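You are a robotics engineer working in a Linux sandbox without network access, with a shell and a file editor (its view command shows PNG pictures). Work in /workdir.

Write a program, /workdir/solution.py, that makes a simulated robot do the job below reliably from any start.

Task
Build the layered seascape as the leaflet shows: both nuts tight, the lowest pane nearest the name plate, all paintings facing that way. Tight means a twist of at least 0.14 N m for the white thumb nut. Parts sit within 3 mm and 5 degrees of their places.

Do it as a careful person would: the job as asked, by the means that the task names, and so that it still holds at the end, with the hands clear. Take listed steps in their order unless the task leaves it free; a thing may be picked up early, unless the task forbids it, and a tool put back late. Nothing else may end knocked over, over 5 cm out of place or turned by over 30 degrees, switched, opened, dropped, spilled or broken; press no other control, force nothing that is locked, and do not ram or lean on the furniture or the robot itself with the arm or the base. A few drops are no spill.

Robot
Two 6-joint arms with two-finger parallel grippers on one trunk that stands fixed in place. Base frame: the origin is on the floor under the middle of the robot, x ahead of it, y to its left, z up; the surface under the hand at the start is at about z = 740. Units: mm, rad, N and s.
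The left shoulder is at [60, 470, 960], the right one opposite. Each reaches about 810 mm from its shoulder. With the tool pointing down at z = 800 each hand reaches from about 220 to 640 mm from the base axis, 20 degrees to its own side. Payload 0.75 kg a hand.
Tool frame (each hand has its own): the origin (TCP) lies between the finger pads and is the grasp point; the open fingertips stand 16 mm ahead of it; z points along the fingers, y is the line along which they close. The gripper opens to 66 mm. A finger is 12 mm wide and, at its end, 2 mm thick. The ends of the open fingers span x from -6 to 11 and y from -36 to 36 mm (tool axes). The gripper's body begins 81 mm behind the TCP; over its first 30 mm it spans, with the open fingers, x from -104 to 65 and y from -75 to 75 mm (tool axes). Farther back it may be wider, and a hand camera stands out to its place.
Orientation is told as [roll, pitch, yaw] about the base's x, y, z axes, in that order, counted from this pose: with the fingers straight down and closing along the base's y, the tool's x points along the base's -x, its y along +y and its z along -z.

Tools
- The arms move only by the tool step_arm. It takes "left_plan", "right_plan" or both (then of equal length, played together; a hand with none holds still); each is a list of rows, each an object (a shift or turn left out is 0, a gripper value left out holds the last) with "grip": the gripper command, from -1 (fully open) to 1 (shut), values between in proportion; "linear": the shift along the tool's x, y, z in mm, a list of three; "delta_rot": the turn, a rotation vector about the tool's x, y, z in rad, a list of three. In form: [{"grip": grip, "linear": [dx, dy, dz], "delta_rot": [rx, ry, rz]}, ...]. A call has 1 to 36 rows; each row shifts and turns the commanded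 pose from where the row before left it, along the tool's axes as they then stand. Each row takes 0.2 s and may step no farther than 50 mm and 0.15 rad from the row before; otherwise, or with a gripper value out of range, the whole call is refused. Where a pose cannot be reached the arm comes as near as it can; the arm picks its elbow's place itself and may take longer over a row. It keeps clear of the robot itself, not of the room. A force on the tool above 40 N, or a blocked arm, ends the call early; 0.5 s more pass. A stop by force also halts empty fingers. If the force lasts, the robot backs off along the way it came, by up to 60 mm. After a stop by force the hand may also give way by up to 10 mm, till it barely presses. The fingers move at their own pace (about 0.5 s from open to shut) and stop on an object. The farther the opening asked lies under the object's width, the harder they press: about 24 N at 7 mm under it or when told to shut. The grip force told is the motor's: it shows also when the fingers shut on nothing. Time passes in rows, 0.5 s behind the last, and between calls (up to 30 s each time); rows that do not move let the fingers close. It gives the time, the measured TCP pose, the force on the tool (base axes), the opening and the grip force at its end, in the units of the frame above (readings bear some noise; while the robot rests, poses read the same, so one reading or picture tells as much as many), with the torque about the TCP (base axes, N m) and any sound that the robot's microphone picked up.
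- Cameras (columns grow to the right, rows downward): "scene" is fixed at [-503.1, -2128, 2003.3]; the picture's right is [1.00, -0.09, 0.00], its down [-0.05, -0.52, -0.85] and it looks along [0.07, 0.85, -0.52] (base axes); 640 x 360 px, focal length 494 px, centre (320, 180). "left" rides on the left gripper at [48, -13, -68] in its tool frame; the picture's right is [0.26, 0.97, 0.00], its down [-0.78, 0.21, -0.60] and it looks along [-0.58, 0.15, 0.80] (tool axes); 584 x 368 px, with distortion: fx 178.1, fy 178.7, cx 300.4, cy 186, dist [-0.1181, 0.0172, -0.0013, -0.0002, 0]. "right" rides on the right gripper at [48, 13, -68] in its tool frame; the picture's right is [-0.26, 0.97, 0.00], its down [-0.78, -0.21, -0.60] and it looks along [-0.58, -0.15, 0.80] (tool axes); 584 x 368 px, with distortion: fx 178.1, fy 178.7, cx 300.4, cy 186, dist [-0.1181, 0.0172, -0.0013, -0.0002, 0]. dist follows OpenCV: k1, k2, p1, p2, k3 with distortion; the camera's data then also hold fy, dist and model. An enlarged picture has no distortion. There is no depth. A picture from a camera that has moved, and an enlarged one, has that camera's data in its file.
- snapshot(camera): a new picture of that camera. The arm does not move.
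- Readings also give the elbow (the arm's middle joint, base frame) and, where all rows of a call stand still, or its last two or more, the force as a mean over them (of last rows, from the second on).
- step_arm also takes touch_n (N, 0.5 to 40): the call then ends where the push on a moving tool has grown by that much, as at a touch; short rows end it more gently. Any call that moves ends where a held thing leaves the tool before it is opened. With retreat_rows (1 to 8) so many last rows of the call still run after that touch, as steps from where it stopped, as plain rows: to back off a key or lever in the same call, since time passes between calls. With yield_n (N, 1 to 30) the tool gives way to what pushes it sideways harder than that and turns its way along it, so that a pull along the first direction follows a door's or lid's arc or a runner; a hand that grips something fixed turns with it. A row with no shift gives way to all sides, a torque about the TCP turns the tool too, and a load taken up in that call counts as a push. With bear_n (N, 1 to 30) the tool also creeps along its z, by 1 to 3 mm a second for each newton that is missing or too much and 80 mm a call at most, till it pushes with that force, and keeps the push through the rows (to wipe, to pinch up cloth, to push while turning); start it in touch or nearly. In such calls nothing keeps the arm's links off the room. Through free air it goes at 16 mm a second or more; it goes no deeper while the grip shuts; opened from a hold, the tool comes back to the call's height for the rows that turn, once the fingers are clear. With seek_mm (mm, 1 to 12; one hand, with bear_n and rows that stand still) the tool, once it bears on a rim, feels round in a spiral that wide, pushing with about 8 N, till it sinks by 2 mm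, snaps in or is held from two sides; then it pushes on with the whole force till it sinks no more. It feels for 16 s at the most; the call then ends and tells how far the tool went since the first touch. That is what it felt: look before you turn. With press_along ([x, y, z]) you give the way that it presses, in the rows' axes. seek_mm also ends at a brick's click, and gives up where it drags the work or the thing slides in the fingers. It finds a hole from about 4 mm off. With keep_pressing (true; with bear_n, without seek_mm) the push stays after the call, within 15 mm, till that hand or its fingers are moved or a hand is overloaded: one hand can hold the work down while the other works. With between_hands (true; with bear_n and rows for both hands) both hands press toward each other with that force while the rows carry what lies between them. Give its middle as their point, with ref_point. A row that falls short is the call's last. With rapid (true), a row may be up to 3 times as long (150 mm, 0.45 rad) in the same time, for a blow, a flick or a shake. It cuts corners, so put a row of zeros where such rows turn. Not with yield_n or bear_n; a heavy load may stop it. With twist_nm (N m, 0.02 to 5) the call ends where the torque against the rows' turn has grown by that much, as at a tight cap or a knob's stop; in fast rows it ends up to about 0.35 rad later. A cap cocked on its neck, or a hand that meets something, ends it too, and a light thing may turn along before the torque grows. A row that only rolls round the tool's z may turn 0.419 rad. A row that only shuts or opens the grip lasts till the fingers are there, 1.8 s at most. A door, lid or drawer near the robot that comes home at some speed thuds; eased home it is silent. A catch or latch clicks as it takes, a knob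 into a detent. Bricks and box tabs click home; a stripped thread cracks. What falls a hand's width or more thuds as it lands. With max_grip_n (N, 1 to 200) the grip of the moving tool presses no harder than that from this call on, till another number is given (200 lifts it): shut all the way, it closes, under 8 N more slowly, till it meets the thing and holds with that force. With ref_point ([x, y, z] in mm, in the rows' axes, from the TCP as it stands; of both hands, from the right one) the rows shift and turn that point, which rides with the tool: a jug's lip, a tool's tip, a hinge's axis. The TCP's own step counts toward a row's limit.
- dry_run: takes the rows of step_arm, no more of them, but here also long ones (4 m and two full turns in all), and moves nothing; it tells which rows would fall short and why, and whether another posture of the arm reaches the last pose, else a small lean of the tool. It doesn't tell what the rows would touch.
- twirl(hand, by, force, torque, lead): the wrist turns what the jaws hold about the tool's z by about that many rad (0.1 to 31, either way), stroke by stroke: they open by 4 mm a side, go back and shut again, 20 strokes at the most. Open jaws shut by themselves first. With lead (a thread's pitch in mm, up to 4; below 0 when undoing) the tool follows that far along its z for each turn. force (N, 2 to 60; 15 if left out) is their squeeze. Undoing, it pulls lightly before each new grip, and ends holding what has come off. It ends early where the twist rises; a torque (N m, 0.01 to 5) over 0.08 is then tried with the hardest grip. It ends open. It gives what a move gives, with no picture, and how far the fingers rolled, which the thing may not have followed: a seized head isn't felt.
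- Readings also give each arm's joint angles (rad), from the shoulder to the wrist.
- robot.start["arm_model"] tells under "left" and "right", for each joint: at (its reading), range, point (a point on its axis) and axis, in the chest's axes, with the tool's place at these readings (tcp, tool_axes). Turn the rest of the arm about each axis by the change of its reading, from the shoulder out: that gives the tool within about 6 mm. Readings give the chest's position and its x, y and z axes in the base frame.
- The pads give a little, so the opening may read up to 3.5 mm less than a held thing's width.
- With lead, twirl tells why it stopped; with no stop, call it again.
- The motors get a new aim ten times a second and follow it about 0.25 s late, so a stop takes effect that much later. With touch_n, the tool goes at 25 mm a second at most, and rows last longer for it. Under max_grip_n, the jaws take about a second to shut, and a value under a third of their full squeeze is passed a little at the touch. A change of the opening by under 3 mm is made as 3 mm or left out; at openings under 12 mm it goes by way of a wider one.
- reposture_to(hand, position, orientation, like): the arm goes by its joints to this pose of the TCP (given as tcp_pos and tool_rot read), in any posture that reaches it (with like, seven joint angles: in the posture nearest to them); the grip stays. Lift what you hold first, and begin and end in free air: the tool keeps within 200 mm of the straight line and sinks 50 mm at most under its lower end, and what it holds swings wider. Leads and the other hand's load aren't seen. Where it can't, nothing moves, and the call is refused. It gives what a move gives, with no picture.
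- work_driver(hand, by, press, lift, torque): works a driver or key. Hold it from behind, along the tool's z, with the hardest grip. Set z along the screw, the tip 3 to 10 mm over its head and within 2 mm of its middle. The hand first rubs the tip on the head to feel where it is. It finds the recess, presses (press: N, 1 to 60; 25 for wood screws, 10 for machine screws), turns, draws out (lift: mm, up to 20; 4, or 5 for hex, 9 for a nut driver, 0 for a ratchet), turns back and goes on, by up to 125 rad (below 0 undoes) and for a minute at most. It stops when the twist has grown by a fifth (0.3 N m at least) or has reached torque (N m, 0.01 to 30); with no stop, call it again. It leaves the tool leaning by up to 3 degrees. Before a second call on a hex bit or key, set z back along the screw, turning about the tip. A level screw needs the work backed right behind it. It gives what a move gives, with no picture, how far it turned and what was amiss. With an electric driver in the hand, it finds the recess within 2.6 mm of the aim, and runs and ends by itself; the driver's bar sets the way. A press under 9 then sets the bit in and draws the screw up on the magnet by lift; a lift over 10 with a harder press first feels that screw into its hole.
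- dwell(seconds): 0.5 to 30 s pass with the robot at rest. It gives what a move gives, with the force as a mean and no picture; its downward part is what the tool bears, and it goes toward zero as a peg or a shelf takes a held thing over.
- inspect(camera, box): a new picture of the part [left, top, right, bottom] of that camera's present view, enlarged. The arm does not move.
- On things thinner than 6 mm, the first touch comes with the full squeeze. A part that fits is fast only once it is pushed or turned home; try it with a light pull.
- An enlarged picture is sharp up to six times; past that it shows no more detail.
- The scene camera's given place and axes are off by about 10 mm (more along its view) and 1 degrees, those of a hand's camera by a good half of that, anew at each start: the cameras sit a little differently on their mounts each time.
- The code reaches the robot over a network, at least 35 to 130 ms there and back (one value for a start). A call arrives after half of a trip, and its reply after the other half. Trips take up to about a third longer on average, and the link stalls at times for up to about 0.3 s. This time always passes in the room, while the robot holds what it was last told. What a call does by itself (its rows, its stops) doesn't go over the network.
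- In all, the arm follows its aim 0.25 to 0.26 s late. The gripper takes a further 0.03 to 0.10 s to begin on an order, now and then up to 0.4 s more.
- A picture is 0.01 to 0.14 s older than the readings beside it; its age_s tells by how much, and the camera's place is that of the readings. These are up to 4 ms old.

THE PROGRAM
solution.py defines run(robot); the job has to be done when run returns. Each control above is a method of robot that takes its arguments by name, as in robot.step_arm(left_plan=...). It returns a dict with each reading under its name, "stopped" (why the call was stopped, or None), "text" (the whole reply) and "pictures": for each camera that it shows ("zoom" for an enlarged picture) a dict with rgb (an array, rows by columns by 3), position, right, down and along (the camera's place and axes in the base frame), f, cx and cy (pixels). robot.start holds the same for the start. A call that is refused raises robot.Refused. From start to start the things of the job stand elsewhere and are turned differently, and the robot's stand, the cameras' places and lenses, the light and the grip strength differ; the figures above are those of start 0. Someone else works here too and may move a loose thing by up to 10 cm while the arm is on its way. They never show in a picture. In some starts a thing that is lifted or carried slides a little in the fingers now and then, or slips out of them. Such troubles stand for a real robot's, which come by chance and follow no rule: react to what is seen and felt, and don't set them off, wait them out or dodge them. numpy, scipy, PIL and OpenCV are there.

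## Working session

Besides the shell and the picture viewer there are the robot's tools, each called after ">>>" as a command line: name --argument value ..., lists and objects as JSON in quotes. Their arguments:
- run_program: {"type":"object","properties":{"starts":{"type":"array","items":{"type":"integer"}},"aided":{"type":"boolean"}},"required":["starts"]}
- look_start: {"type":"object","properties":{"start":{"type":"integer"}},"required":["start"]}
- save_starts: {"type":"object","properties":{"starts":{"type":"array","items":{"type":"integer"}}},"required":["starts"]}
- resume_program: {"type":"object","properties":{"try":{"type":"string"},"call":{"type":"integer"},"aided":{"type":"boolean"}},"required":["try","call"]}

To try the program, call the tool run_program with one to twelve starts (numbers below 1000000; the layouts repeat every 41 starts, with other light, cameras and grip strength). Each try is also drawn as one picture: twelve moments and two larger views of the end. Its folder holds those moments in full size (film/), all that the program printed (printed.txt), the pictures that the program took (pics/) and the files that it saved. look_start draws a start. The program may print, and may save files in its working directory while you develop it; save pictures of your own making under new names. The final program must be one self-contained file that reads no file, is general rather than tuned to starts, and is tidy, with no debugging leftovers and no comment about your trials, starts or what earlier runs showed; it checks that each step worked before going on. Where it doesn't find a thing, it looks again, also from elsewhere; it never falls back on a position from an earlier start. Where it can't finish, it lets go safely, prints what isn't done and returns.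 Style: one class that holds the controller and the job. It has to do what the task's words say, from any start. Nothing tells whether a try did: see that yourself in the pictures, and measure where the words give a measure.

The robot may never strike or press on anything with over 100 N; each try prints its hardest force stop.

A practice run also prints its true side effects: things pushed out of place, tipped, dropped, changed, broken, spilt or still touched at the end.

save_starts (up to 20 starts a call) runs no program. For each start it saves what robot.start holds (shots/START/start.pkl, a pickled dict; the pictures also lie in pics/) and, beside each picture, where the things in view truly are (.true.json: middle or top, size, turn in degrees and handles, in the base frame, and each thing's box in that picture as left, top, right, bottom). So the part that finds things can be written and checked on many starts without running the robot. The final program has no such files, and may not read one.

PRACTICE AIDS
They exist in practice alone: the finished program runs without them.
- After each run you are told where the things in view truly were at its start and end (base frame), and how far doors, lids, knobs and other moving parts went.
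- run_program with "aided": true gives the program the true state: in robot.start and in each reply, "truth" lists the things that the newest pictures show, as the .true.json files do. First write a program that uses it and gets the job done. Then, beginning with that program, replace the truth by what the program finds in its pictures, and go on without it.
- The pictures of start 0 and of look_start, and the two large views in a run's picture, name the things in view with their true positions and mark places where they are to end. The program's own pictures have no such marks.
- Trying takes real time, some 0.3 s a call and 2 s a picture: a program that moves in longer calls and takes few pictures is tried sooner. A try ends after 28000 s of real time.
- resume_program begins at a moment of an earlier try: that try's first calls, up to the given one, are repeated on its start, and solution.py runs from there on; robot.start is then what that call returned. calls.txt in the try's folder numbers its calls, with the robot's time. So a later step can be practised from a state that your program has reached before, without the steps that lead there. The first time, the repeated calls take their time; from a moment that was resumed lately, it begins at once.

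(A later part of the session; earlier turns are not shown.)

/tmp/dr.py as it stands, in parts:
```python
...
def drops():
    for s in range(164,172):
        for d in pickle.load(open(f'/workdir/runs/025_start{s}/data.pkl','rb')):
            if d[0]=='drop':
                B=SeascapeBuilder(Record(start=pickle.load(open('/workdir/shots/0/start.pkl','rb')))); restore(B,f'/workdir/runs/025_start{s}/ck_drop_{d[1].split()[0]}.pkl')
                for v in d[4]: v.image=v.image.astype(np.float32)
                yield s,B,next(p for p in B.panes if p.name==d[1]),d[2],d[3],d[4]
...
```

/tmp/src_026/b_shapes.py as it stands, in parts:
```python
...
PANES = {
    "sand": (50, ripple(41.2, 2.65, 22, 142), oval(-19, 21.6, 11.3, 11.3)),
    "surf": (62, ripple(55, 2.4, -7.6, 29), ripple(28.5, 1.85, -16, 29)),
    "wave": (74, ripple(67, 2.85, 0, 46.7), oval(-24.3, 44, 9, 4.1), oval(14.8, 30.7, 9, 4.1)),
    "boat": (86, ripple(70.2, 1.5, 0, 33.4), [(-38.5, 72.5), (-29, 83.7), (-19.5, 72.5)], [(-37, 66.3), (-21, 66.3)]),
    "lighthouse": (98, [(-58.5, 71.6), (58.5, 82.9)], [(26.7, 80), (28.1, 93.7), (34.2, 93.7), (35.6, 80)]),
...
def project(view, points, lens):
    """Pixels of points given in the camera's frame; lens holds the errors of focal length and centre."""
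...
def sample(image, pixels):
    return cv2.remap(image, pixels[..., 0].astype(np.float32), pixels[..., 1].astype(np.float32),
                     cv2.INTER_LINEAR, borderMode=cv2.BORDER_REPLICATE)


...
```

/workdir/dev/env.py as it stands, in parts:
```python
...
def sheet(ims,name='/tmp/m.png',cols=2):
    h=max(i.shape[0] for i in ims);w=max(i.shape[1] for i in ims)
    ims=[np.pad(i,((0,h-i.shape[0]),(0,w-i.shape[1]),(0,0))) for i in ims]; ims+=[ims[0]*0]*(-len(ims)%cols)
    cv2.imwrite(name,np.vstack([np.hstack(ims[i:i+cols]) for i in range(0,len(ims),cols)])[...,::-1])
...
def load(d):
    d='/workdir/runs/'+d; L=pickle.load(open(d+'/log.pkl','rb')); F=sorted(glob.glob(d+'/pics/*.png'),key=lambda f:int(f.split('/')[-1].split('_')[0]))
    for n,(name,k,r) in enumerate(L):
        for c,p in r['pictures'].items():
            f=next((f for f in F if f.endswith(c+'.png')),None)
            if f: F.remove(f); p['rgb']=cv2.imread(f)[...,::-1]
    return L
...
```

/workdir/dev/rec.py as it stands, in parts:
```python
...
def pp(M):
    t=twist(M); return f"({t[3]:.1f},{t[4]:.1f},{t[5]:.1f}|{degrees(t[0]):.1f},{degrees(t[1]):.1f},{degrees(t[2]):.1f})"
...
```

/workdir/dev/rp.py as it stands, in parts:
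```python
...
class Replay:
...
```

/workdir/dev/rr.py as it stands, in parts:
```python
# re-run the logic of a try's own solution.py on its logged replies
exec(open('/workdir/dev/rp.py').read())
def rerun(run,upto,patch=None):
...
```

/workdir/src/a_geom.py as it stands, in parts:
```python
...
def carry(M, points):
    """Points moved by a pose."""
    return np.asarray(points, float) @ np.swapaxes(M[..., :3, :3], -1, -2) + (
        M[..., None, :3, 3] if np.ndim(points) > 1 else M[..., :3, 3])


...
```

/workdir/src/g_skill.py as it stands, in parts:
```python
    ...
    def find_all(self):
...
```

```bash
cd /workdir && cat > /tmp/t1.py <<'EOF'
exec(open('/workdir/dev/rp.py').read())
for run in ('026_start174','026_start205'):
    R=Replay(run,60); out=[]
    class T(SeascapeBuilder):
        def sight(s,*a,**k):
            f=super().sight(*a,**k); s.fs.append((f,a[0])); return f
        fs=[]
        def match(s,thing,views,poses,*a):
            s.fs=[]; o=super().match(thing,views,poses,*a)
            if thing.kind=='nut':
                print(R.n,pp(poses[0]),[f and (round(float(f.share),2),round(f.size)) for f,v in s.fs]); print(thing.name,o,o and pp(thing.pose))
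            return o
    B=T(R)
    try: B.find_all()
    except (Stop,AssertionError) as e: print(repr(e))
EOF
OMP_NUM_THREADS=1 python3 /tmp/t1.py; for r in 174 205; do grep -n "nut" runs/026_start$r/log.txt | head -14 | cut -c1-150; done
```

```text
43 (535.0,-237.5,750.0|0.0,0.0,0.0) [None, None, None, None, None, None, None, None, None, None, None, None, None, None, None]
nut False False
45 (427.5,207.5,750.0|0.0,0.0,0.0) [None, None, None, None, None, None, None, None, None, None, None, None, None, None, None]
nut False False
AssertionError((47, 'inspect', 'snapshot'))
43 (422.5,285.0,750.0|0.0,0.0,0.0) [None, None, None, None, None, None, None, None, None, None, None, None, None, None, None]
nut False False
45 (462.5,-102.5,750.0|0.0,0.0,45.0) [None, None, None, None, None, None, None, None, None, None, None, None, None, None, None]
nut False False
AssertionError((47, 'inspect', 'snapshot'))
15:6     TRUE white thumb nut [542.0, -239.0, 759.0] yaw 33.0 z [750.0, 768.0] tilt=0
16:6     TRUE white thumb nut [434.0, 206.0, 759.0] yaw -133.0 z [750.0, 768.0] tilt=0
93:41 SEARCH nut
94:41 EXAMINE nut
96:43 MATCH nut
97:43   see nut True 0.82/62/0.4 moved (-1.8,-1.3,-0.2|0.0,-0.0,-0.2) pose (428.3,206.2,750.0|0.0,-0.0,-0.2)
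101:43 SEARCH nut
102:43 EXAMINE nut
104:45 MATCH nut
105:45   see nut True 0.97/56/0.8 moved (2.8,0.3,-0.8|-0.0,0.1,0.1) pose (538.0,-237.1,750.0|0.0,0.0,0.1)
254:114 STAGE nut
255:114 PLAN nut ('left', 4, 0.0, 36.7, '(1.5,0.0,20.0|0.0,0.0,0.0)')
257:114 STAGE nut
258:114 PLAN nut ('right', 4, 1.0, 36.7, '(-1.5,0.0,20.0|0.0,0.0,180.0)')
15:6     TRUE white thumb nut [466.0, -101.0, 759.0] yaw 167.0 z [750.0, 768.0] tilt=0
16:6     TRUE white thumb nut [422.0, 285.0, 759.0] yaw -178.0 z [750.0, 768.0] tilt=0
93:41 SEARCH nut
94:41 EXAMINE nut
96:43 MATCH nut
97:43   see nut True 0.80/62/0.4 moved (-1.9,1.5,-0.3|-0.0,0.0,0.0) pose (463.3,-101.0,750.0|-0.0,0.0,0.0)
101:43 SEARCH nut
102:43 EXAMINE nut
104:45 MATCH nut
105:45   see nut True 0.89/62/1.2 moved (-0.3,1.6,-1.4|0.1,0.1,-0.0) pose (423.0,283.7,749.9|0.0,0.0,0.0)
286:130 STAGE nut
287:130 MAKE_WAY nut
288:130 PLAN nut ('right', 0, -0.0, 36.7, '(-0.0,-4.2,19.5|6.3,6.3,-89.8)')
290:130 PLAN nut ('right', 38, 0.4, 36.7, '(-0.0,-4.2,19.5|6.3,6.3,-89.8)')
```

```bash
cd /workdir && cat src/*.py > solution.py && python3 -c "import solution"
```

```text
(no output)
```

>>> run_program --starts '[212,218]'

```text
start 212: the program ran to its end; ended at 785 s after 477 calls; force stops 0; side effects: none; picture: runs/027_start212/film.png
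truly, at the start (base frame, mm): seascape base middle [527.0, 27.0, 778.0], turned -89.0 degrees; light bar middle [388.0, 6.0, 758.0], turned -175.0 degrees; notched rail middle [535.0, 167.0, 763.0], turned 91.0 degrees; notched rail middle [540.0, -112.0, 763.0], turned -89.0 degrees; sand pane middle [402.0, -250.0, 775.0], turned -89.0 degrees; surf pane middle [377.0, 300.0, 781.0], turned -89.0 degrees; wave pane middle [512.0, -248.0, 787.0], turned -89.0 degrees; boat pane middle [462.0, 301.0, 793.0], turned -89.0 degrees; lighthouse pane middle [547.0, 303.0, 799.0], turned -89.0 degrees; hill pane middle [627.0, -266.0, 805.0], turned -89.0 degrees; sunset pane middle [639.0, 324.0, 811.0], turned -89.0 degrees; white thumb nut middle [338.0, -171.0, 759.0], turned -34.0 degrees; white thumb nut middle [331.0, 280.0, 759.0], turned 159.0 degrees; seascape board middle [597.0, 29.0, 751.0], turned -89.0 degrees
truly, at the end (base frame, mm): seascape base middle [437.0, 19.0, 778.0], turned -89.0 degrees; light bar middle [437.0, 19.0, 771.0], turned -89.0 degrees; notched rail middle [436.0, 85.0, 785.0], turned 91.0 degrees; notched rail middle [439.0, -46.0, 785.0], turned -89.0 degrees; sand pane middle [372.0, 18.0, 806.0], turned -88.0 degrees; surf pane middle [393.0, 18.0, 812.0], turned -89.0 degrees; wave pane middle [416.0, 18.0, 818.0], turned -89.0 degrees; boat pane middle [438.0, 19.0, 824.0], turned -89.0 degrees; lighthouse pane middle [459.0, 20.0, 830.0], turned -89.0 degrees; hill pane middle [483.0, 20.0, 836.0], turned -89.0 degrees; sunset pane middle [503.0, 20.0, 842.0], turned -89.0 degrees; white thumb nut middle [439.0, -53.0, 807.0], turned 23.0 degrees; white thumb nut middle [436.0, 90.0, 807.0], turned -103.0 degrees;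 teal t-shirt middle [523.0, -620.0, 770.0], its own corners (two of the hem, then the upper outer ends) [[446.0, -599.0, 742.0], [512.0, -649.0, 745.0], [511.0, -706.0, 741.0], [468.0, -531.0, 741.0]], the middle of its top edge [622.0, -645.0, 749.0], 18% lying open; blue glass block middle [625.0, 478.0, 751.0], turned 75.0 degrees
The seascape is built.

start 218: the program ran to its end; ended at 892 s after 529 calls; force stops 0; side effects: none; picture: runs/027_start218/film.png
truly, at the start (base frame, mm): seascape base middle [521.0, 11.0, 778.0], turned -90.0 degrees; light bar middle [371.0, 12.0, 758.0], turned 0.0 degrees; notched rail middle [531.0, 151.0, 763.0], turned 90.0 degrees; notched rail middle [531.0, -128.0, 763.0], turned -90.0 degrees; sand pane middle [391.0, -264.0, 775.0], turned -90.0 degrees; surf pane middle [377.0, 287.0, 781.0], turned -90.0 degrees; wave pane middle [501.0, -264.0, 787.0], turned -90.0 degrees; boat pane middle [462.0, 286.0, 793.0], turned -90.0 degrees; lighthouse pane middle [547.0, 286.0, 799.0], turned -90.0 degrees; hill pane middle [616.0, -284.0, 805.0], turned -90.0 degrees; sunset pane middle [639.0, 306.0, 811.0], turned -90.0 degrees; white thumb nut middle [360.0, 180.0, 759.0], turned 64.0 degrees; white thumb nut middle [492.0, 226.0, 759.0], turned 147.0 degrees; seascape board middle [591.0, 11.0, 751.0], turned -90.0 degrees
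truly, at the end (base frame, mm): seascape base middle [429.0, 21.0, 778.0], turned -92.0 degrees; light bar middle [429.0, 21.0, 771.0], turned 88.0 degrees; notched rail middle [432.0, 86.0, 785.0], turned 88.0 degrees; notched rail middle [427.0, -45.0, 785.0], turned -92.0 degrees; sand pane middle [363.0, 23.0, 806.0], turned -92.0 degrees; surf pane middle [386.0, 22.0, 812.0], turned -92.0 degrees; wave pane middle [407.0, 21.0, 818.0], turned -92.0 degrees; boat pane middle [429.0, 21.0, 824.0], turned -92.0 degrees; lighthouse pane middle [451.0, 20.0, 830.0], turned -92.0 degrees; hill pane middle [474.0, 19.0, 836.0], turned -92.0 degrees; sunset pane middle [495.0, 18.0, 842.0], turned -92.0 degrees; white thumb nut middle [427.0, -51.0, 807.0], turned -106.0 degrees; white thumb nut middle [431.0, 92.0, 807.0], turned 146.0 degrees; teal t-shirt middle [523.0, -620.0, 770.0], its own corners (two of the hem, then the upper outer ends) [[446.0, -599.0, 742.0], [512.0, -649.0, 745.0], [511.0, -706.0, 741.0], [468.0, -531.0, 741.0]], the middle of its top edge [622.0, -645.0, 749.0], 18% lying open; blue glass block middle [625.0, 478.0, 751.0], turned 75.0 degrees
The seascape is built.
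```

View /workdir/runs/027_start212/film.png

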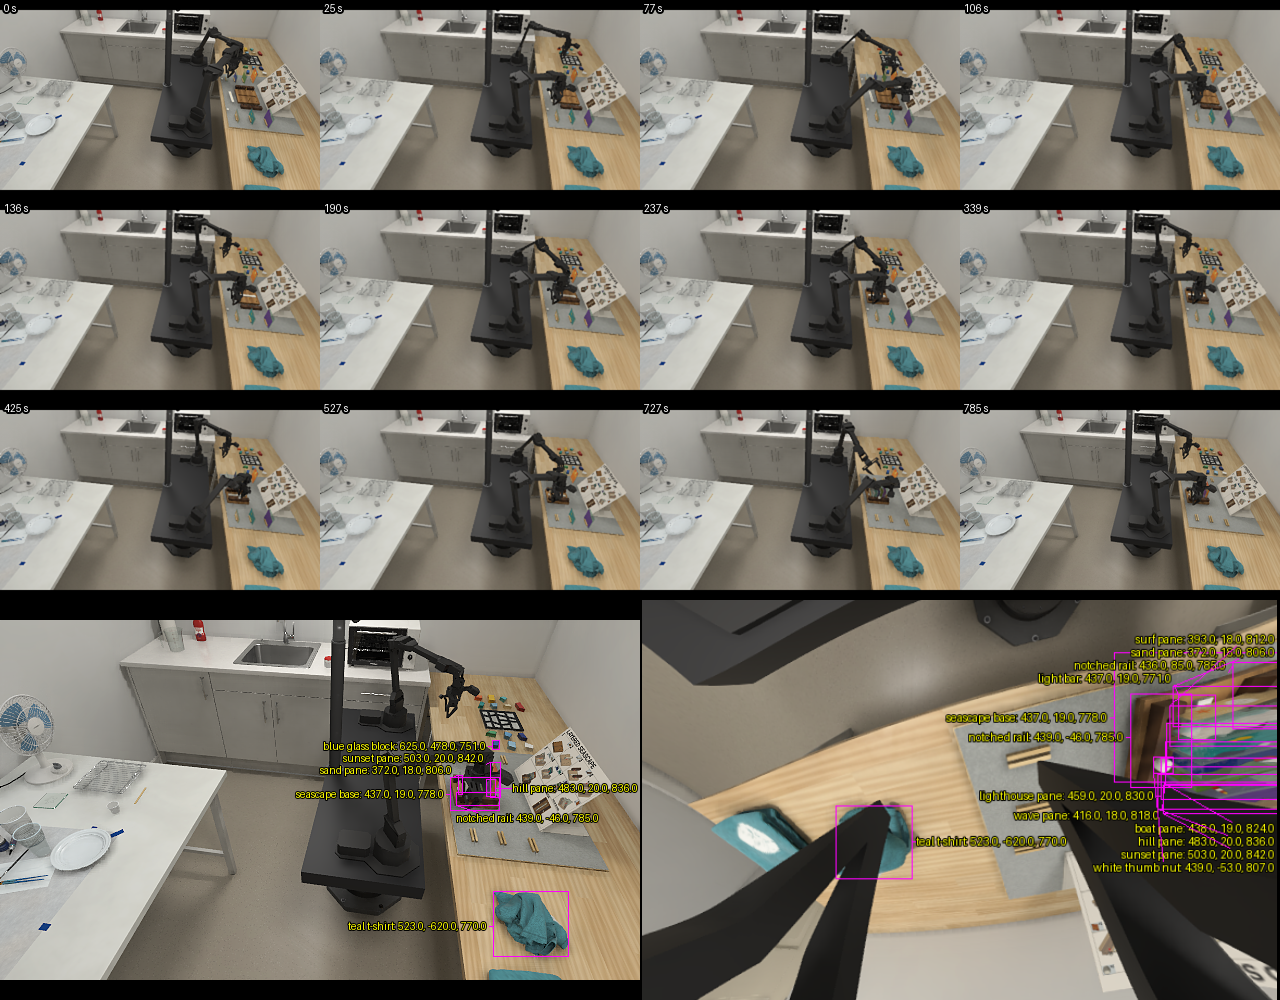

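```bash
cd /workdir; cp solution.py /workdir/fallback_027.py; ls runs/027_start212/ runs/027_start212/pics | tail -22; cat /tmp/dr.py; cat dev/k1.py
```

```text
495_left.json
495_left.png
498_left.json
498_left.png
506_left.json
506_left.png
507_zoom.json
507_zoom.png
509_left.json
509_left.png
510_zoom.json
510_zoom.png
517_left.json
517_left.png
518_zoom.json
518_zoom.png
521_left.json
521_left.png
522_zoom.json
522_zoom.png
525_zoom.json
525_zoom.png
exec(open('/workdir/dev/env.py').read()); exec(open('/workdir/dev/hooks.py').read())
def drops():
    for s in range(164,172):
        for d in pickle.load(open(f'/workdir/runs/025_start{s}/data.pkl','rb')):
            if d[0]=='drop':
                B=SeascapeBuilder(Record(start=pickle.load(open('/workdir/shots/0/start.pkl','rb')))); restore(B,f'/workdir/runs/025_start{s}/ck_drop_{d[1].split()[0]}.pkl')
                for v in d[4]: v.image=v.image.astype(np.float32)
                yield s,B,next(p for p in B.panes if p.name==d[1]),d[2],d[3],d[4]
if __name__=='__main__':
  ims=[]
  for s,B,p,last,T,V in drops():
    k=B.panes.index(p); B.put(p,B.board,flat(*HOLDERS[k],-pi/2,0),0); out=[]
    for v in V:
        for m in(1,16):
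            f=B.sight(v,p.shape,lambda st:B.frame(p,st),B.blockers(v,p),m*(ASKEW+B.unrest(p))); out.append('-' if f is None else f'{f.share:.2f}/{f.size:.0f}/{f.surprise:.0f}')
    t=T[0] if T else {}; print(s,p.name,t.get('centre'),t.get('yaw'),t.get('tilt'),'holder',B.frame(p)[:2,3].round(),' '.join(out))
    v=V[0]; c=project(v,carry(inv(B.camera(v)),[t['centre']]),B.lens(v))[0].astype(int) if T else (292,184); c=np.clip(c,[110,90],[474,278])
    ims.append(label(cv2.resize(v.image[c[1]-90:c[1]+90,c[0]-110:c[0]+110].astype(np.uint8),None,fx=1.8,fy=1.8,interpolation=cv2.INTER_CUBIC),f'{s} {p.name}'))
  sheet(ims,cols=5)
def dump(B,p):
    plan=B.plan(p)
    if not B.pick(p,plan): return
    h=plan.hand; k=B.panes.index(p)//2
    B.travel(h,flat(330+70*k,carry(B.frame(B.board),[-200,500*SIDE[h],0])[1],0,850+p.shape.corners[:,2].max()-50)@DOWN)
    B.arms[h].held=None; B.grip(h,40); p.pose=None; p.carrier=None
def drop(B,p,rng,r):
    "lets the pane fall on its way to the base"
    plan=B.plan(p,B.frame(B.base)@move(-100*X)@pane_seat(3)[None])
    if not (plan.cost<np.inf and B.pick(p,plan)): return None
    h=plan.hand; here=B.tool(h); far=rng.choice([0,0,10,40,90]); way=(B.frame(B.base)@move(-100*X)-here)[:3,3]*[1,1,0]
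    there=move(way/norm(way)*far+[rng.choice([-1,1])*rng.uniform(3,9),0,far/3])@here
    B.arms[h].held=None; B.glide(h,[within_reach(h,there)],pace=0.5); B.grip(h,21); r.say('DROPPED',p.name,far); return h
def run(robot):
    r=Rec(robot); seed=int(abs(r.start['left_tcp_pos'][0]*10+r.start['right_tcp_pos'][1]*1000)); rng=np.random.default_rng(seed)
    import os; level=int(os.getcwd().split('start')[-1])%4 if 'start' in os.getcwd() else seed%4; data=[]
    try:
        B=traced(r); r.limit=900; B.find_all(); B.mark('found')
        for p in B.panes if level<2 else ():
            M=B.frame(p); w=B.view_from(carry(M,p.shape.middle),150,X-0.9*Z)
            if w is None: continue
            B.see(w,B.board); v=B.photograph(w.hand,carry(M,box(-62,62,-12,12,0,p.shape.corners[:,2].max()))); B.see(v,B.board)
            data.append(('front',p.name,inv(B.camera(v))@B.frame(p),B.lens(v),v))
        for p in B.panes[:2*level]:
            try: dump(B,p)
            except LookupError: r.say('slipped')
        for p in B.panes[2*level:2*level+2]:
            h=drop(B,p,rng,r)
            if h is None: continue
            last=B.frame(p); B.release(h,p,None,flat(*last[:2,3],yaw_of(last))); p.pose=None; V=[]
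            for way in (X,Y,-Y,-X):
                v=B.view_from(np.r_[last[:2,3],FLOOR+20],250,way-2.5*Z)
                if v is not None: B.see(v,B.board); V.append(v)
            B.mark('drop_'+p.name.split()[0]); T=[t for t in r.log[-1][2].get('truth') or [] if t['name']==p.name]
            data.append(('drop',p.name,last,T,V))
    except (Exception,KeyboardInterrupt): traceback.print_exc(limit=-2); r.say(traceback.format_exc())
    finally:
        for d in data:
            for v in (d[-1] if d[0]=='drop' else [d[-1]]): v.image=v.image.astype(np.uint8); v.__dict__.pop('ov',None)
        pickle.dump(data,open('data.pkl','wb')); r.save()
```

```bash
cd /workdir && for f in runs/0[12]*/log.txt; do grep -H -B3 " RECOVER [a-z]" $f | grep -E "RECOVER|STOPPED|left the" | sed -E 's/runs\///; s/\/log.txt//' | cut -c1-150; done | head -40; ls runs | awk -F_ '{print $1}' | uniq -c | tail -10
```

```text
021_start78-76 STOPPED step_arm stopped in row 5 (right hand): the held thing left the tool; the commanded pose is now the measured one
021_start78-76   TEXT stopped in row 5 (right hand): the held thing left the tool; the commanded pose is now the measured one
021_start78:76 RECOVER rail
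022_start44-154 STOPPED step_arm stopped in row 7 (right hand): the held thing left the tool; the commanded pose is now the measured one
022_start44-154   TEXT stopped in row 7 (right hand): the held thing left the tool; the commanded pose is now the measured one
022_start44:154 RECOVER right nut
022_start45-415 STOPPED step_arm stopped in row 5 (right hand): the held thing left the tool; the commanded pose is now the measured one
022_start45-415   TEXT stopped in row 5 (right hand): the held thing left the tool; the commanded pose is now the measured one
022_start45:415 RECOVER right hill pane
022_start49-74 STOPPED step_arm stopped in row 5 (left hand): the held thing left the tool; the commanded pose is now the measured one
022_start49-74   TEXT stopped in row 5 (left hand): the held thing left the tool; the commanded pose is now the measured one
022_start49:74 RECOVER left light bar
022_start49-89 STOPPED step_arm stopped in row 5 (left hand): the held thing left the tool; the commanded pose is now the measured one
022_start49-89   TEXT stopped in row 5 (left hand): the held thing left the tool; the commanded pose is now the measured one
022_start49:89 RECOVER left light bar
022_start49:252 RECOVER left nut
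023_start84-256 STOPPED step_arm stopped in row 15 (left hand): the held thing left the tool; the commanded pose is now the measured one
023_start84-256   TEXT stopped in row 15 (left hand): the held thing left the tool; the commanded pose is now the measured one
023_start84:256 RECOVER left nut
023_start87-100 STOPPED step_arm stopped in row 6 (right hand): the held thing left the tool; the commanded pose is now the measured one
023_start87-100   TEXT stopped in row 6 (right hand): the held thing left the tool; the commanded pose is now the measured one
023_start87:100 RECOVER right rail
023_start87-370 STOPPED step_arm stopped in row 5 (right hand): the held thing left the tool; the commanded pose is now the measured one
023_start87-370   TEXT stopped in row 5 (right hand): the held thing left the tool; the commanded pose is now the measured one
023_start87:370 RECOVER right wave pane
024_start125-370 STOPPED step_arm stopped in row 5 (right hand): the held thing left the tool; the commanded pose is now the measured one
024_start125-370   TEXT stopped in row 5 (right hand): the held thing left the tool; the commanded pose is now the measured one
024_start125:370 RECOVER right wave pane
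024_start153-76 STOPPED step_arm stopped in row 5 (right hand): the held thing left the tool; the commanded pose is now the measured one
024_start153-76   TEXT stopped in row 5 (right hand): the held thing left the tool; the commanded pose is now the measured one
024_start153:76 RECOVER right rail
024_start153-404 STOPPED step_arm stopped in row 5 (right hand): the held thing left the tool; the commanded pose is now the measured one
024_start153-404   TEXT stopped in row 5 (right hand): the held thing left the tool; the commanded pose is now the measured one
024_start153:404 RECOVER right wave pane
024_start153-583 STOPPED step_arm stopped in row 5 (left hand): the held thing left the tool; the commanded pose is now the measured one
024_start153-583   TEXT stopped in row 5 (left hand): the held thing left the tool; the commanded pose is now the measured one
024_start153:583 RECOVER left sunset pane
024_start162-133 STOPPED step_arm stopped in row 5 (left hand): the held thing left the tool; the commanded pose is now the measured one
024_start162-133   TEXT stopped in row 5 (left hand): the held thing left the tool; the commanded pose is now the measured one
024_start162:133 RECOVER left rail
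      3 018
      1 019
      8 020
     10 021
     12 022
      8 023
     12 024
      8 025
     12 026
      2 027
```

```bash
cd /workdir && OMP_NUM_THREADS=1 python3 /tmp/dr.py
```

```text
164 sand pane [424.0, -152.0, 775.0] -90.0 0 holder [ 402. -246.] 0.34/48/1 0.43/47/1 0.43/54/2 0.54/64/2 0.43/35/1 0.52/28/0 0.33/70/2 0.47/42/1
165 wave pane [558.0, -252.0, 759.0] -90.0 101 holder [ 519. -246.] 0.14/96/1 0.37/51/2 0.45/41/1 0.50/52/1 0.45/51/1 0.47/51/0 0.34/54/3 0.48/52/2
165 boat pane [512.0, 224.0, 775.0] -87.0 93 holder [463. 302.] 0.25/110/3 0.43/49/2 0.51/49/2 0.53/49/1 0.52/51/2 0.73/49/1 0.47/34/3 0.62/30/2
166 lighthouse pane [534.0, 311.0, 764.0] -90.0 90 holder [495. 317.] 0.23/108/3 0.34/100/2 0.22/70/2 0.24/71/1 0.23/69/2 0.28/69/1 0.38/88/2 0.34/58/2
166 hill pane [627.0, -255.0, 759.0] -90.0 97 holder [ 568. -252.] 0.32/105/3 0.45/64/2 0.51/72/2 0.52/69/1 0.48/71/2 0.49/71/1 0.45/75/3 0.47/73/1
167 sunset pane [664.0, 330.0, 752.0] -90.0 90 holder [589. 335.] 0.23/140/1 0.20/123/3 0.46/73/1 0.47/72/1 0.46/70/1 0.47/69/1 0.38/62/2 0.35/48/3
169 wave pane [501.0, -184.0, 802.0] -89.0 17 holder [ 520. -262.] 0.14/90/2 0.34/50/1 0.39/48/0 0.36/83/1 0.43/36/1 0.44/35/0 0.29/48/1 0.56/29/1
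169 boat pane [510.0, 289.0, 764.0] -89.0 90 holder [471. 288.] 0.25/121/1 0.60/78/1 0.62/73/3 0.66/74/1 0.54/70/2 0.56/73/2 0.21/121/3 0.46/62/1
170 lighthouse pane [510.0, 298.0, 799.0] -86.0 4 holder [516. 306.] 0.72/98/3 0.73/98/1 0.71/46/0 0.70/46/0 0.66/46/0 0.65/68/0 0.60/111/2 0.74/112/1
170 hill pane [605.0, -225.0, 805.0] -86.0 0 holder [ 626. -258.] 0.25/81/3 0.26/81/1 0.40/54/2 0.46/76/1 0.67/34/2 0.75/31/1 0.49/60/1 0.50/52/1
171 sunset pane [702.0, 326.0, 759.0] -89.0 96 holder [638. 324.] 0.24/140/1 0.30/70/2 0.58/42/2 0.63/42/1 0.49/50/1 0.52/51/1 0.48/51/1 0.40/70/1
```

View /tmp/m.png

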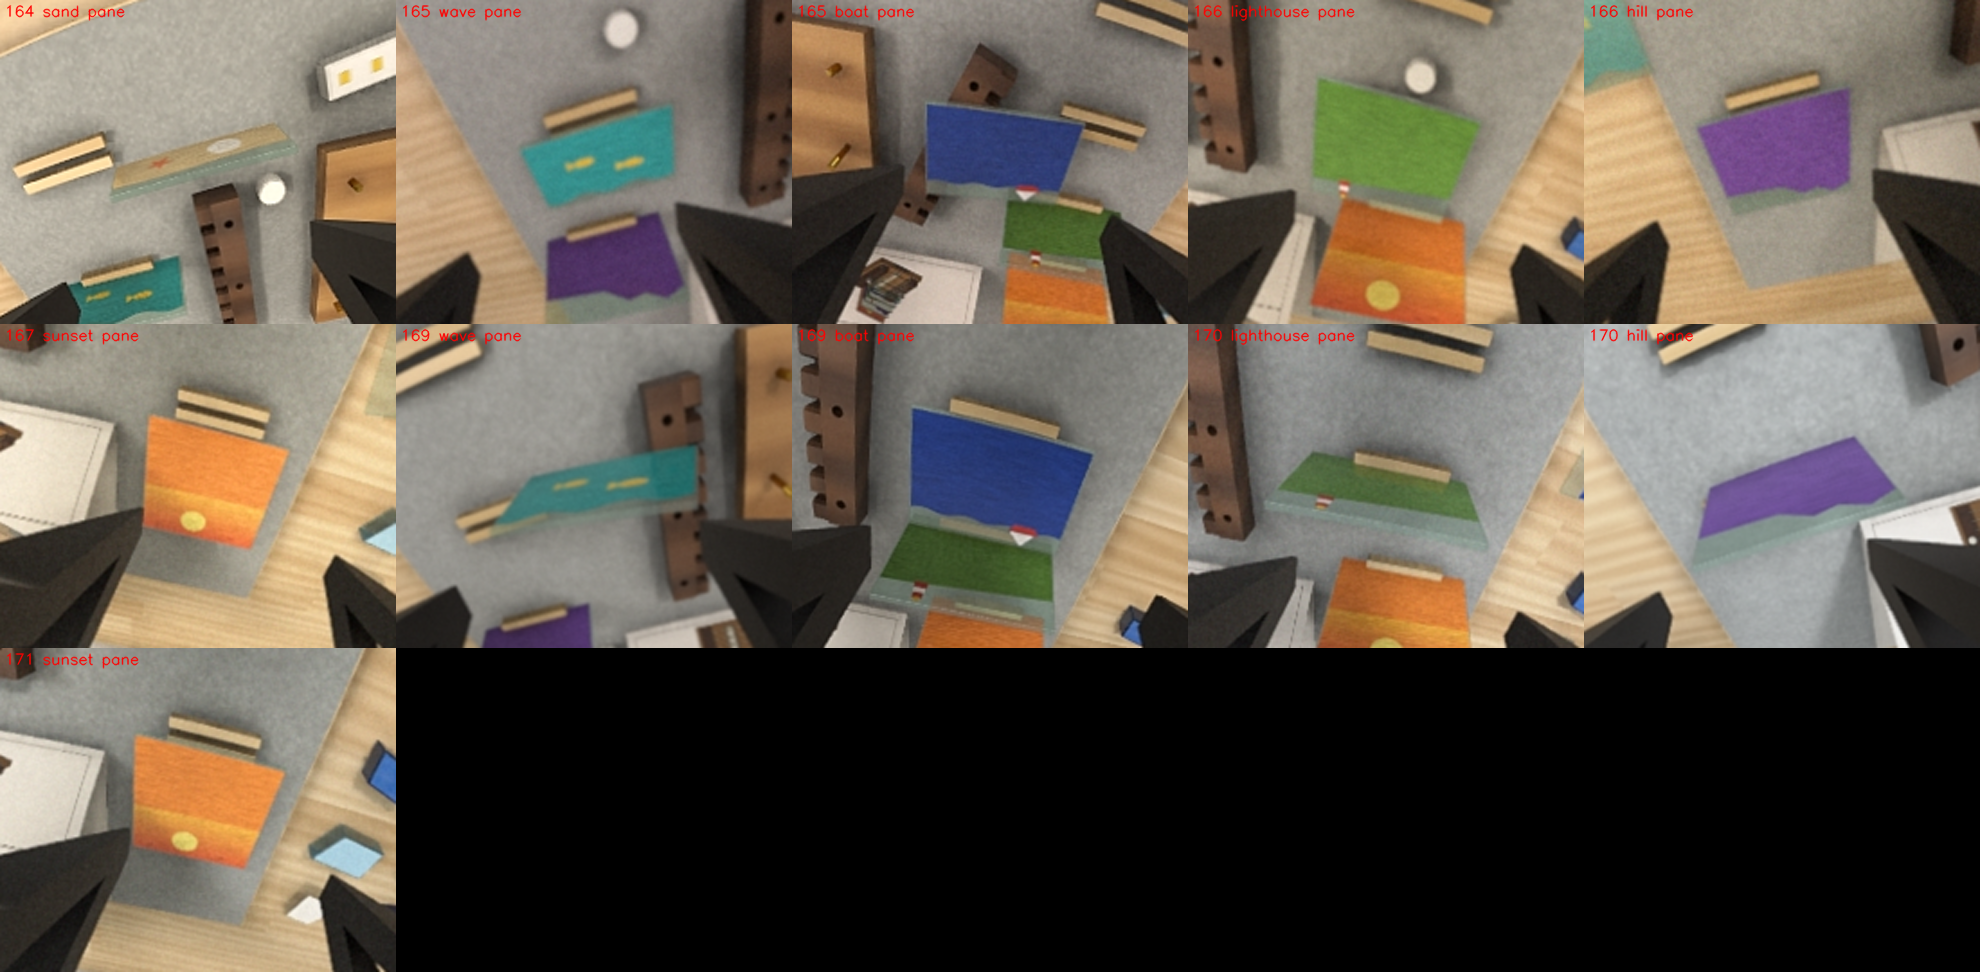

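```bash
cd /workdir && for x in 022_start45:415:hill 023_start87:370:wave 024_start125:370:wave 024_start153:404:wave 024_start153:583:sunset; do IFS=: read r n p <<< "$x"; echo == $r; grep "TRUE $p" runs/$r/log.txt | awk -v n=$n '$1<=n+14' | cut -c1-120 | tail -3; done; grep -n "RECOVER\|STOPPED" runs/026_*/log.txt | cut -c1-140; cat dev/rec.py
```

```text
== 022_start45
6     TRUE hill pane [621.0, -271.0, 805.0] yaw -91.0 z [750.0, 860.0] tilt=0
420     TRUE hill pane [564.0, -269.0, 764.0] yaw -91.0 z [762.0, 767.0] tilt=90
== 023_start87
6     TRUE wave pane [520.0, -263.0, 787.0] yaw -89.0 z [750.0, 824.0] tilt=0
375     TRUE wave pane [518.0, -263.0, 787.0] yaw -89.0 z [750.0, 824.0] tilt=4
== 024_start125
6     TRUE wave pane [458.0, -233.0, 787.0] yaw -90.0 z [750.0, 824.0] tilt=0
375     TRUE wave pane [461.0, -236.0, 787.0] yaw -90.0 z [750.0, 824.0] tilt=5
== 024_start153
6     TRUE wave pane [415.0, -295.0, 787.0] yaw -90.0 z [750.0, 824.0] tilt=0
409     TRUE wave pane [416.0, -297.0, 787.0] yaw -90.0 z [750.0, 824.0] tilt=0
== 024_start153
189     TRUE sunset pane [554.0, 275.0, 811.0] yaw -90.0 z [750.0, 872.0] tilt=4
230     TRUE sunset pane [555.0, 275.0, 811.0] yaw -90.0 z [750.0, 872.0] tilt=5
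588     TRUE sunset pane [555.0, 270.0, 811.0] yaw -90.0 z [750.0, 872.0] tilt=5
runs/026_start182/log.txt:187:81 STOPPED step_arm stopped in row 5 (left hand): the held thing left the tool; the commanded pose is now the 
runs/026_start182/log.txt:189:81 RECOVER left rail
runs/026_start182/log.txt:199:86 RECOVER -> None
runs/026_start186/log.txt:127:56 STOPPED step_arm stopped in row 5 (left hand): the held thing left the tool; the commanded pose is now the 
runs/026_start186/log.txt:129:56 RECOVER left light bar
runs/026_start186/log.txt:140:62 RECOVER -> None
runs/026_start190/log.txt:130:56 STOPPED step_arm stopped in row 8 (left hand): the held thing left the tool; the commanded pose is now the 
runs/026_start190/log.txt:133:56 RECOVER left light bar
runs/026_start190/log.txt:144:62 RECOVER -> None
runs/026_start190/log.txt:209:95 STOPPED step_arm stopped in row 8 (right hand): the held thing left the tool; the commanded pose is now the
runs/026_start190/log.txt:211:95 RECOVER right rail
runs/026_start190/log.txt:241:110 RECOVER -> None


import pickle, time, traceback
np.set_printoptions(suppress=True,linewidth=190,precision=2)
def pp(M):
    t=twist(M); return f"({t[3]:.1f},{t[4]:.1f},{t[5]:.1f}|{degrees(t[0]):.1f},{degrees(t[1]):.1f},{degrees(t[2]):.1f})"
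class Rec:
    def __init__(s,r):
        s.r=r; s.start=r.start; s.Refused=r.Refused; s.log=[('start',{},s.slim(r.start))]; s.n=0; s.limit=1e9; s.f=open('log.txt','w')
    def slim(s,r): return {**r,'pictures':{c:{k:v for k,v in p.items() if k!='rgb'} for c,p in (r.get('pictures') or {}).items()}}
    def __getattr__(s,name):
        def f(**k):
            r=getattr(s.r,name)(**k); s.n+=1; s.log.append((name,k,s.slim(r)))
            if r.get('t',0)>s.limit: raise KeyboardInterrupt('dev time limit')
            if r.get('stopped'): s.say('STOPPED',name,r['stopped'])
            for l in r['text'].split('\n'):
                if l and not l.startswith(('t:','left_','right_','chest','left joints','right joints')) and name not in('snapshot','inspect'): s.say('  TEXT',l[:200])
            return r
        return f
    def say(s,*a): print(s.n,*a,file=s.f,flush=True)
    def save(s): pickle.dump(s.log,open('log.pkl','wb'))
```

```bash
cd /workdir && cat > /tmp/t2.py <<'EOF'
exec(open('/workdir/dev/env.py').read())
for name,(h,sky,*_) in PANES.items():
  out=[]
  for s in range(164,172):
    for d in pickle.load(open(f'/workdir/runs/025_start{s}/data.pkl','rb')):
        if d[0]=='front' and d[1].startswith(name):
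            _,_,M,lens,v=d; v.image=v.image.astype(np.float32)
            x,z=(a.ravel() for a in np.meshgrid(np.arange(-54,55,9),np.arange(14,h,6))); sky=np.array(sky); ok=z<np.interp(x,*sky.T)-3
            P=np.c_[x,0*x-2.5,z][ok]; c=sample(v.image,project(v,carry(M,P),lens)[None])[0]; l=np.log(c+10); l-=l.mean(1,keepdims=True)
            out.append((np.median(c,0).round(),np.median(l,0),l.std(0).max()))
  print(name)
  for o in out: print('  ',*o)
EOF
python3 /tmp/t2.py
```

```text
sand
   [166. 139.  94.] [ 0.22  0.06 -0.28] 0.080110036
   [135. 110.  77.] [ 0.22  0.04 -0.27] 0.08287271
   [162. 142. 106.] [ 0.17  0.05 -0.22] 0.076709844
   [140. 118.  82.] [ 0.2   0.05 -0.25] 0.08467857
surf
   [161. 169. 156.] [ 0.04  0.02 -0.06] 0.048000973
   [158. 158. 149.] [ 0.06  0.   -0.06] 0.049006466
   [149. 159. 154.] [ 0.01  0.01 -0.02] 0.04939236
   [161. 168. 162.] [ 0.03  0.01 -0.03] 0.048881136
wave
   [ 57. 126. 114.] [-0.45  0.27  0.18] 0.20494007
   [43. 98. 91.] [-0.45  0.25  0.2 ] 0.20762035
   [ 53. 125. 120.] [-0.5   0.25  0.24] 0.19909835
   [44. 96. 90.] [-0.45  0.25  0.2 ] 0.20812225
boat
   [ 43.  56. 101.] [-0.33 -0.1   0.43] 0.1195691
   [38. 49. 94.] [-0.33 -0.12  0.45] 0.11912737
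   [ 49.  65. 123.] [-0.35 -0.11  0.46] 0.12270057
   [38. 50. 96.] [-0.35 -0.11  0.46] 0.11115162
lighthouse
   [70. 94. 44.] [ 0.04  0.31 -0.35] 0.042929247
   [ 85. 115.  50.] [ 0.06  0.33 -0.4 ] 0.030295277
   [ 87. 125.  56.] [ 0.01  0.34 -0.36] 0.033081543
   [61. 82. 40.] [ 0.03  0.3  -0.33] 0.052638616
hill
   [109.  73. 132.] [ 0.06 -0.3   0.23] 0.046683986
   [ 88.  58. 109.] [ 0.06 -0.31  0.25] 0.050781127
   [ 94.  65. 127.] [ 0.02 -0.31  0.29] 0.04793294
   [ 91.  62. 118.] [ 0.03 -0.31  0.27] 0.0551962
sunset
   [178. 104.  46.] [ 0.59  0.07 -0.66] 0.06724968
   [209. 115.  48.] [ 0.63  0.06 -0.69] 0.074299425
   [177. 108.  51.] [ 0.55  0.06 -0.61] 0.067651466
   [166.  96.  44.] [ 0.58  0.06 -0.63] 0.07135374
```

```bash
cd /workdir && cat > /tmp/t2.py <<'EOF'
exec(open('/tmp/dr.py').read().split("if __name__")[0])
ims=[]
for s in (164,165):
    for d in pickle.load(open(f'/workdir/runs/025_start{s}/data.pkl','rb')):
        if d[0]=='front' and d[1][:4] in('sand','surf'): ims.append(d[-1].image)
for s,B,p,last,T,V in drops():
    if s==164: ims+=[v.image.astype(np.uint8) for v in V[:2]]
sheet(ims,cols=3)
EOF
python3 /tmp/t2.py
```

```text
(no output)
```

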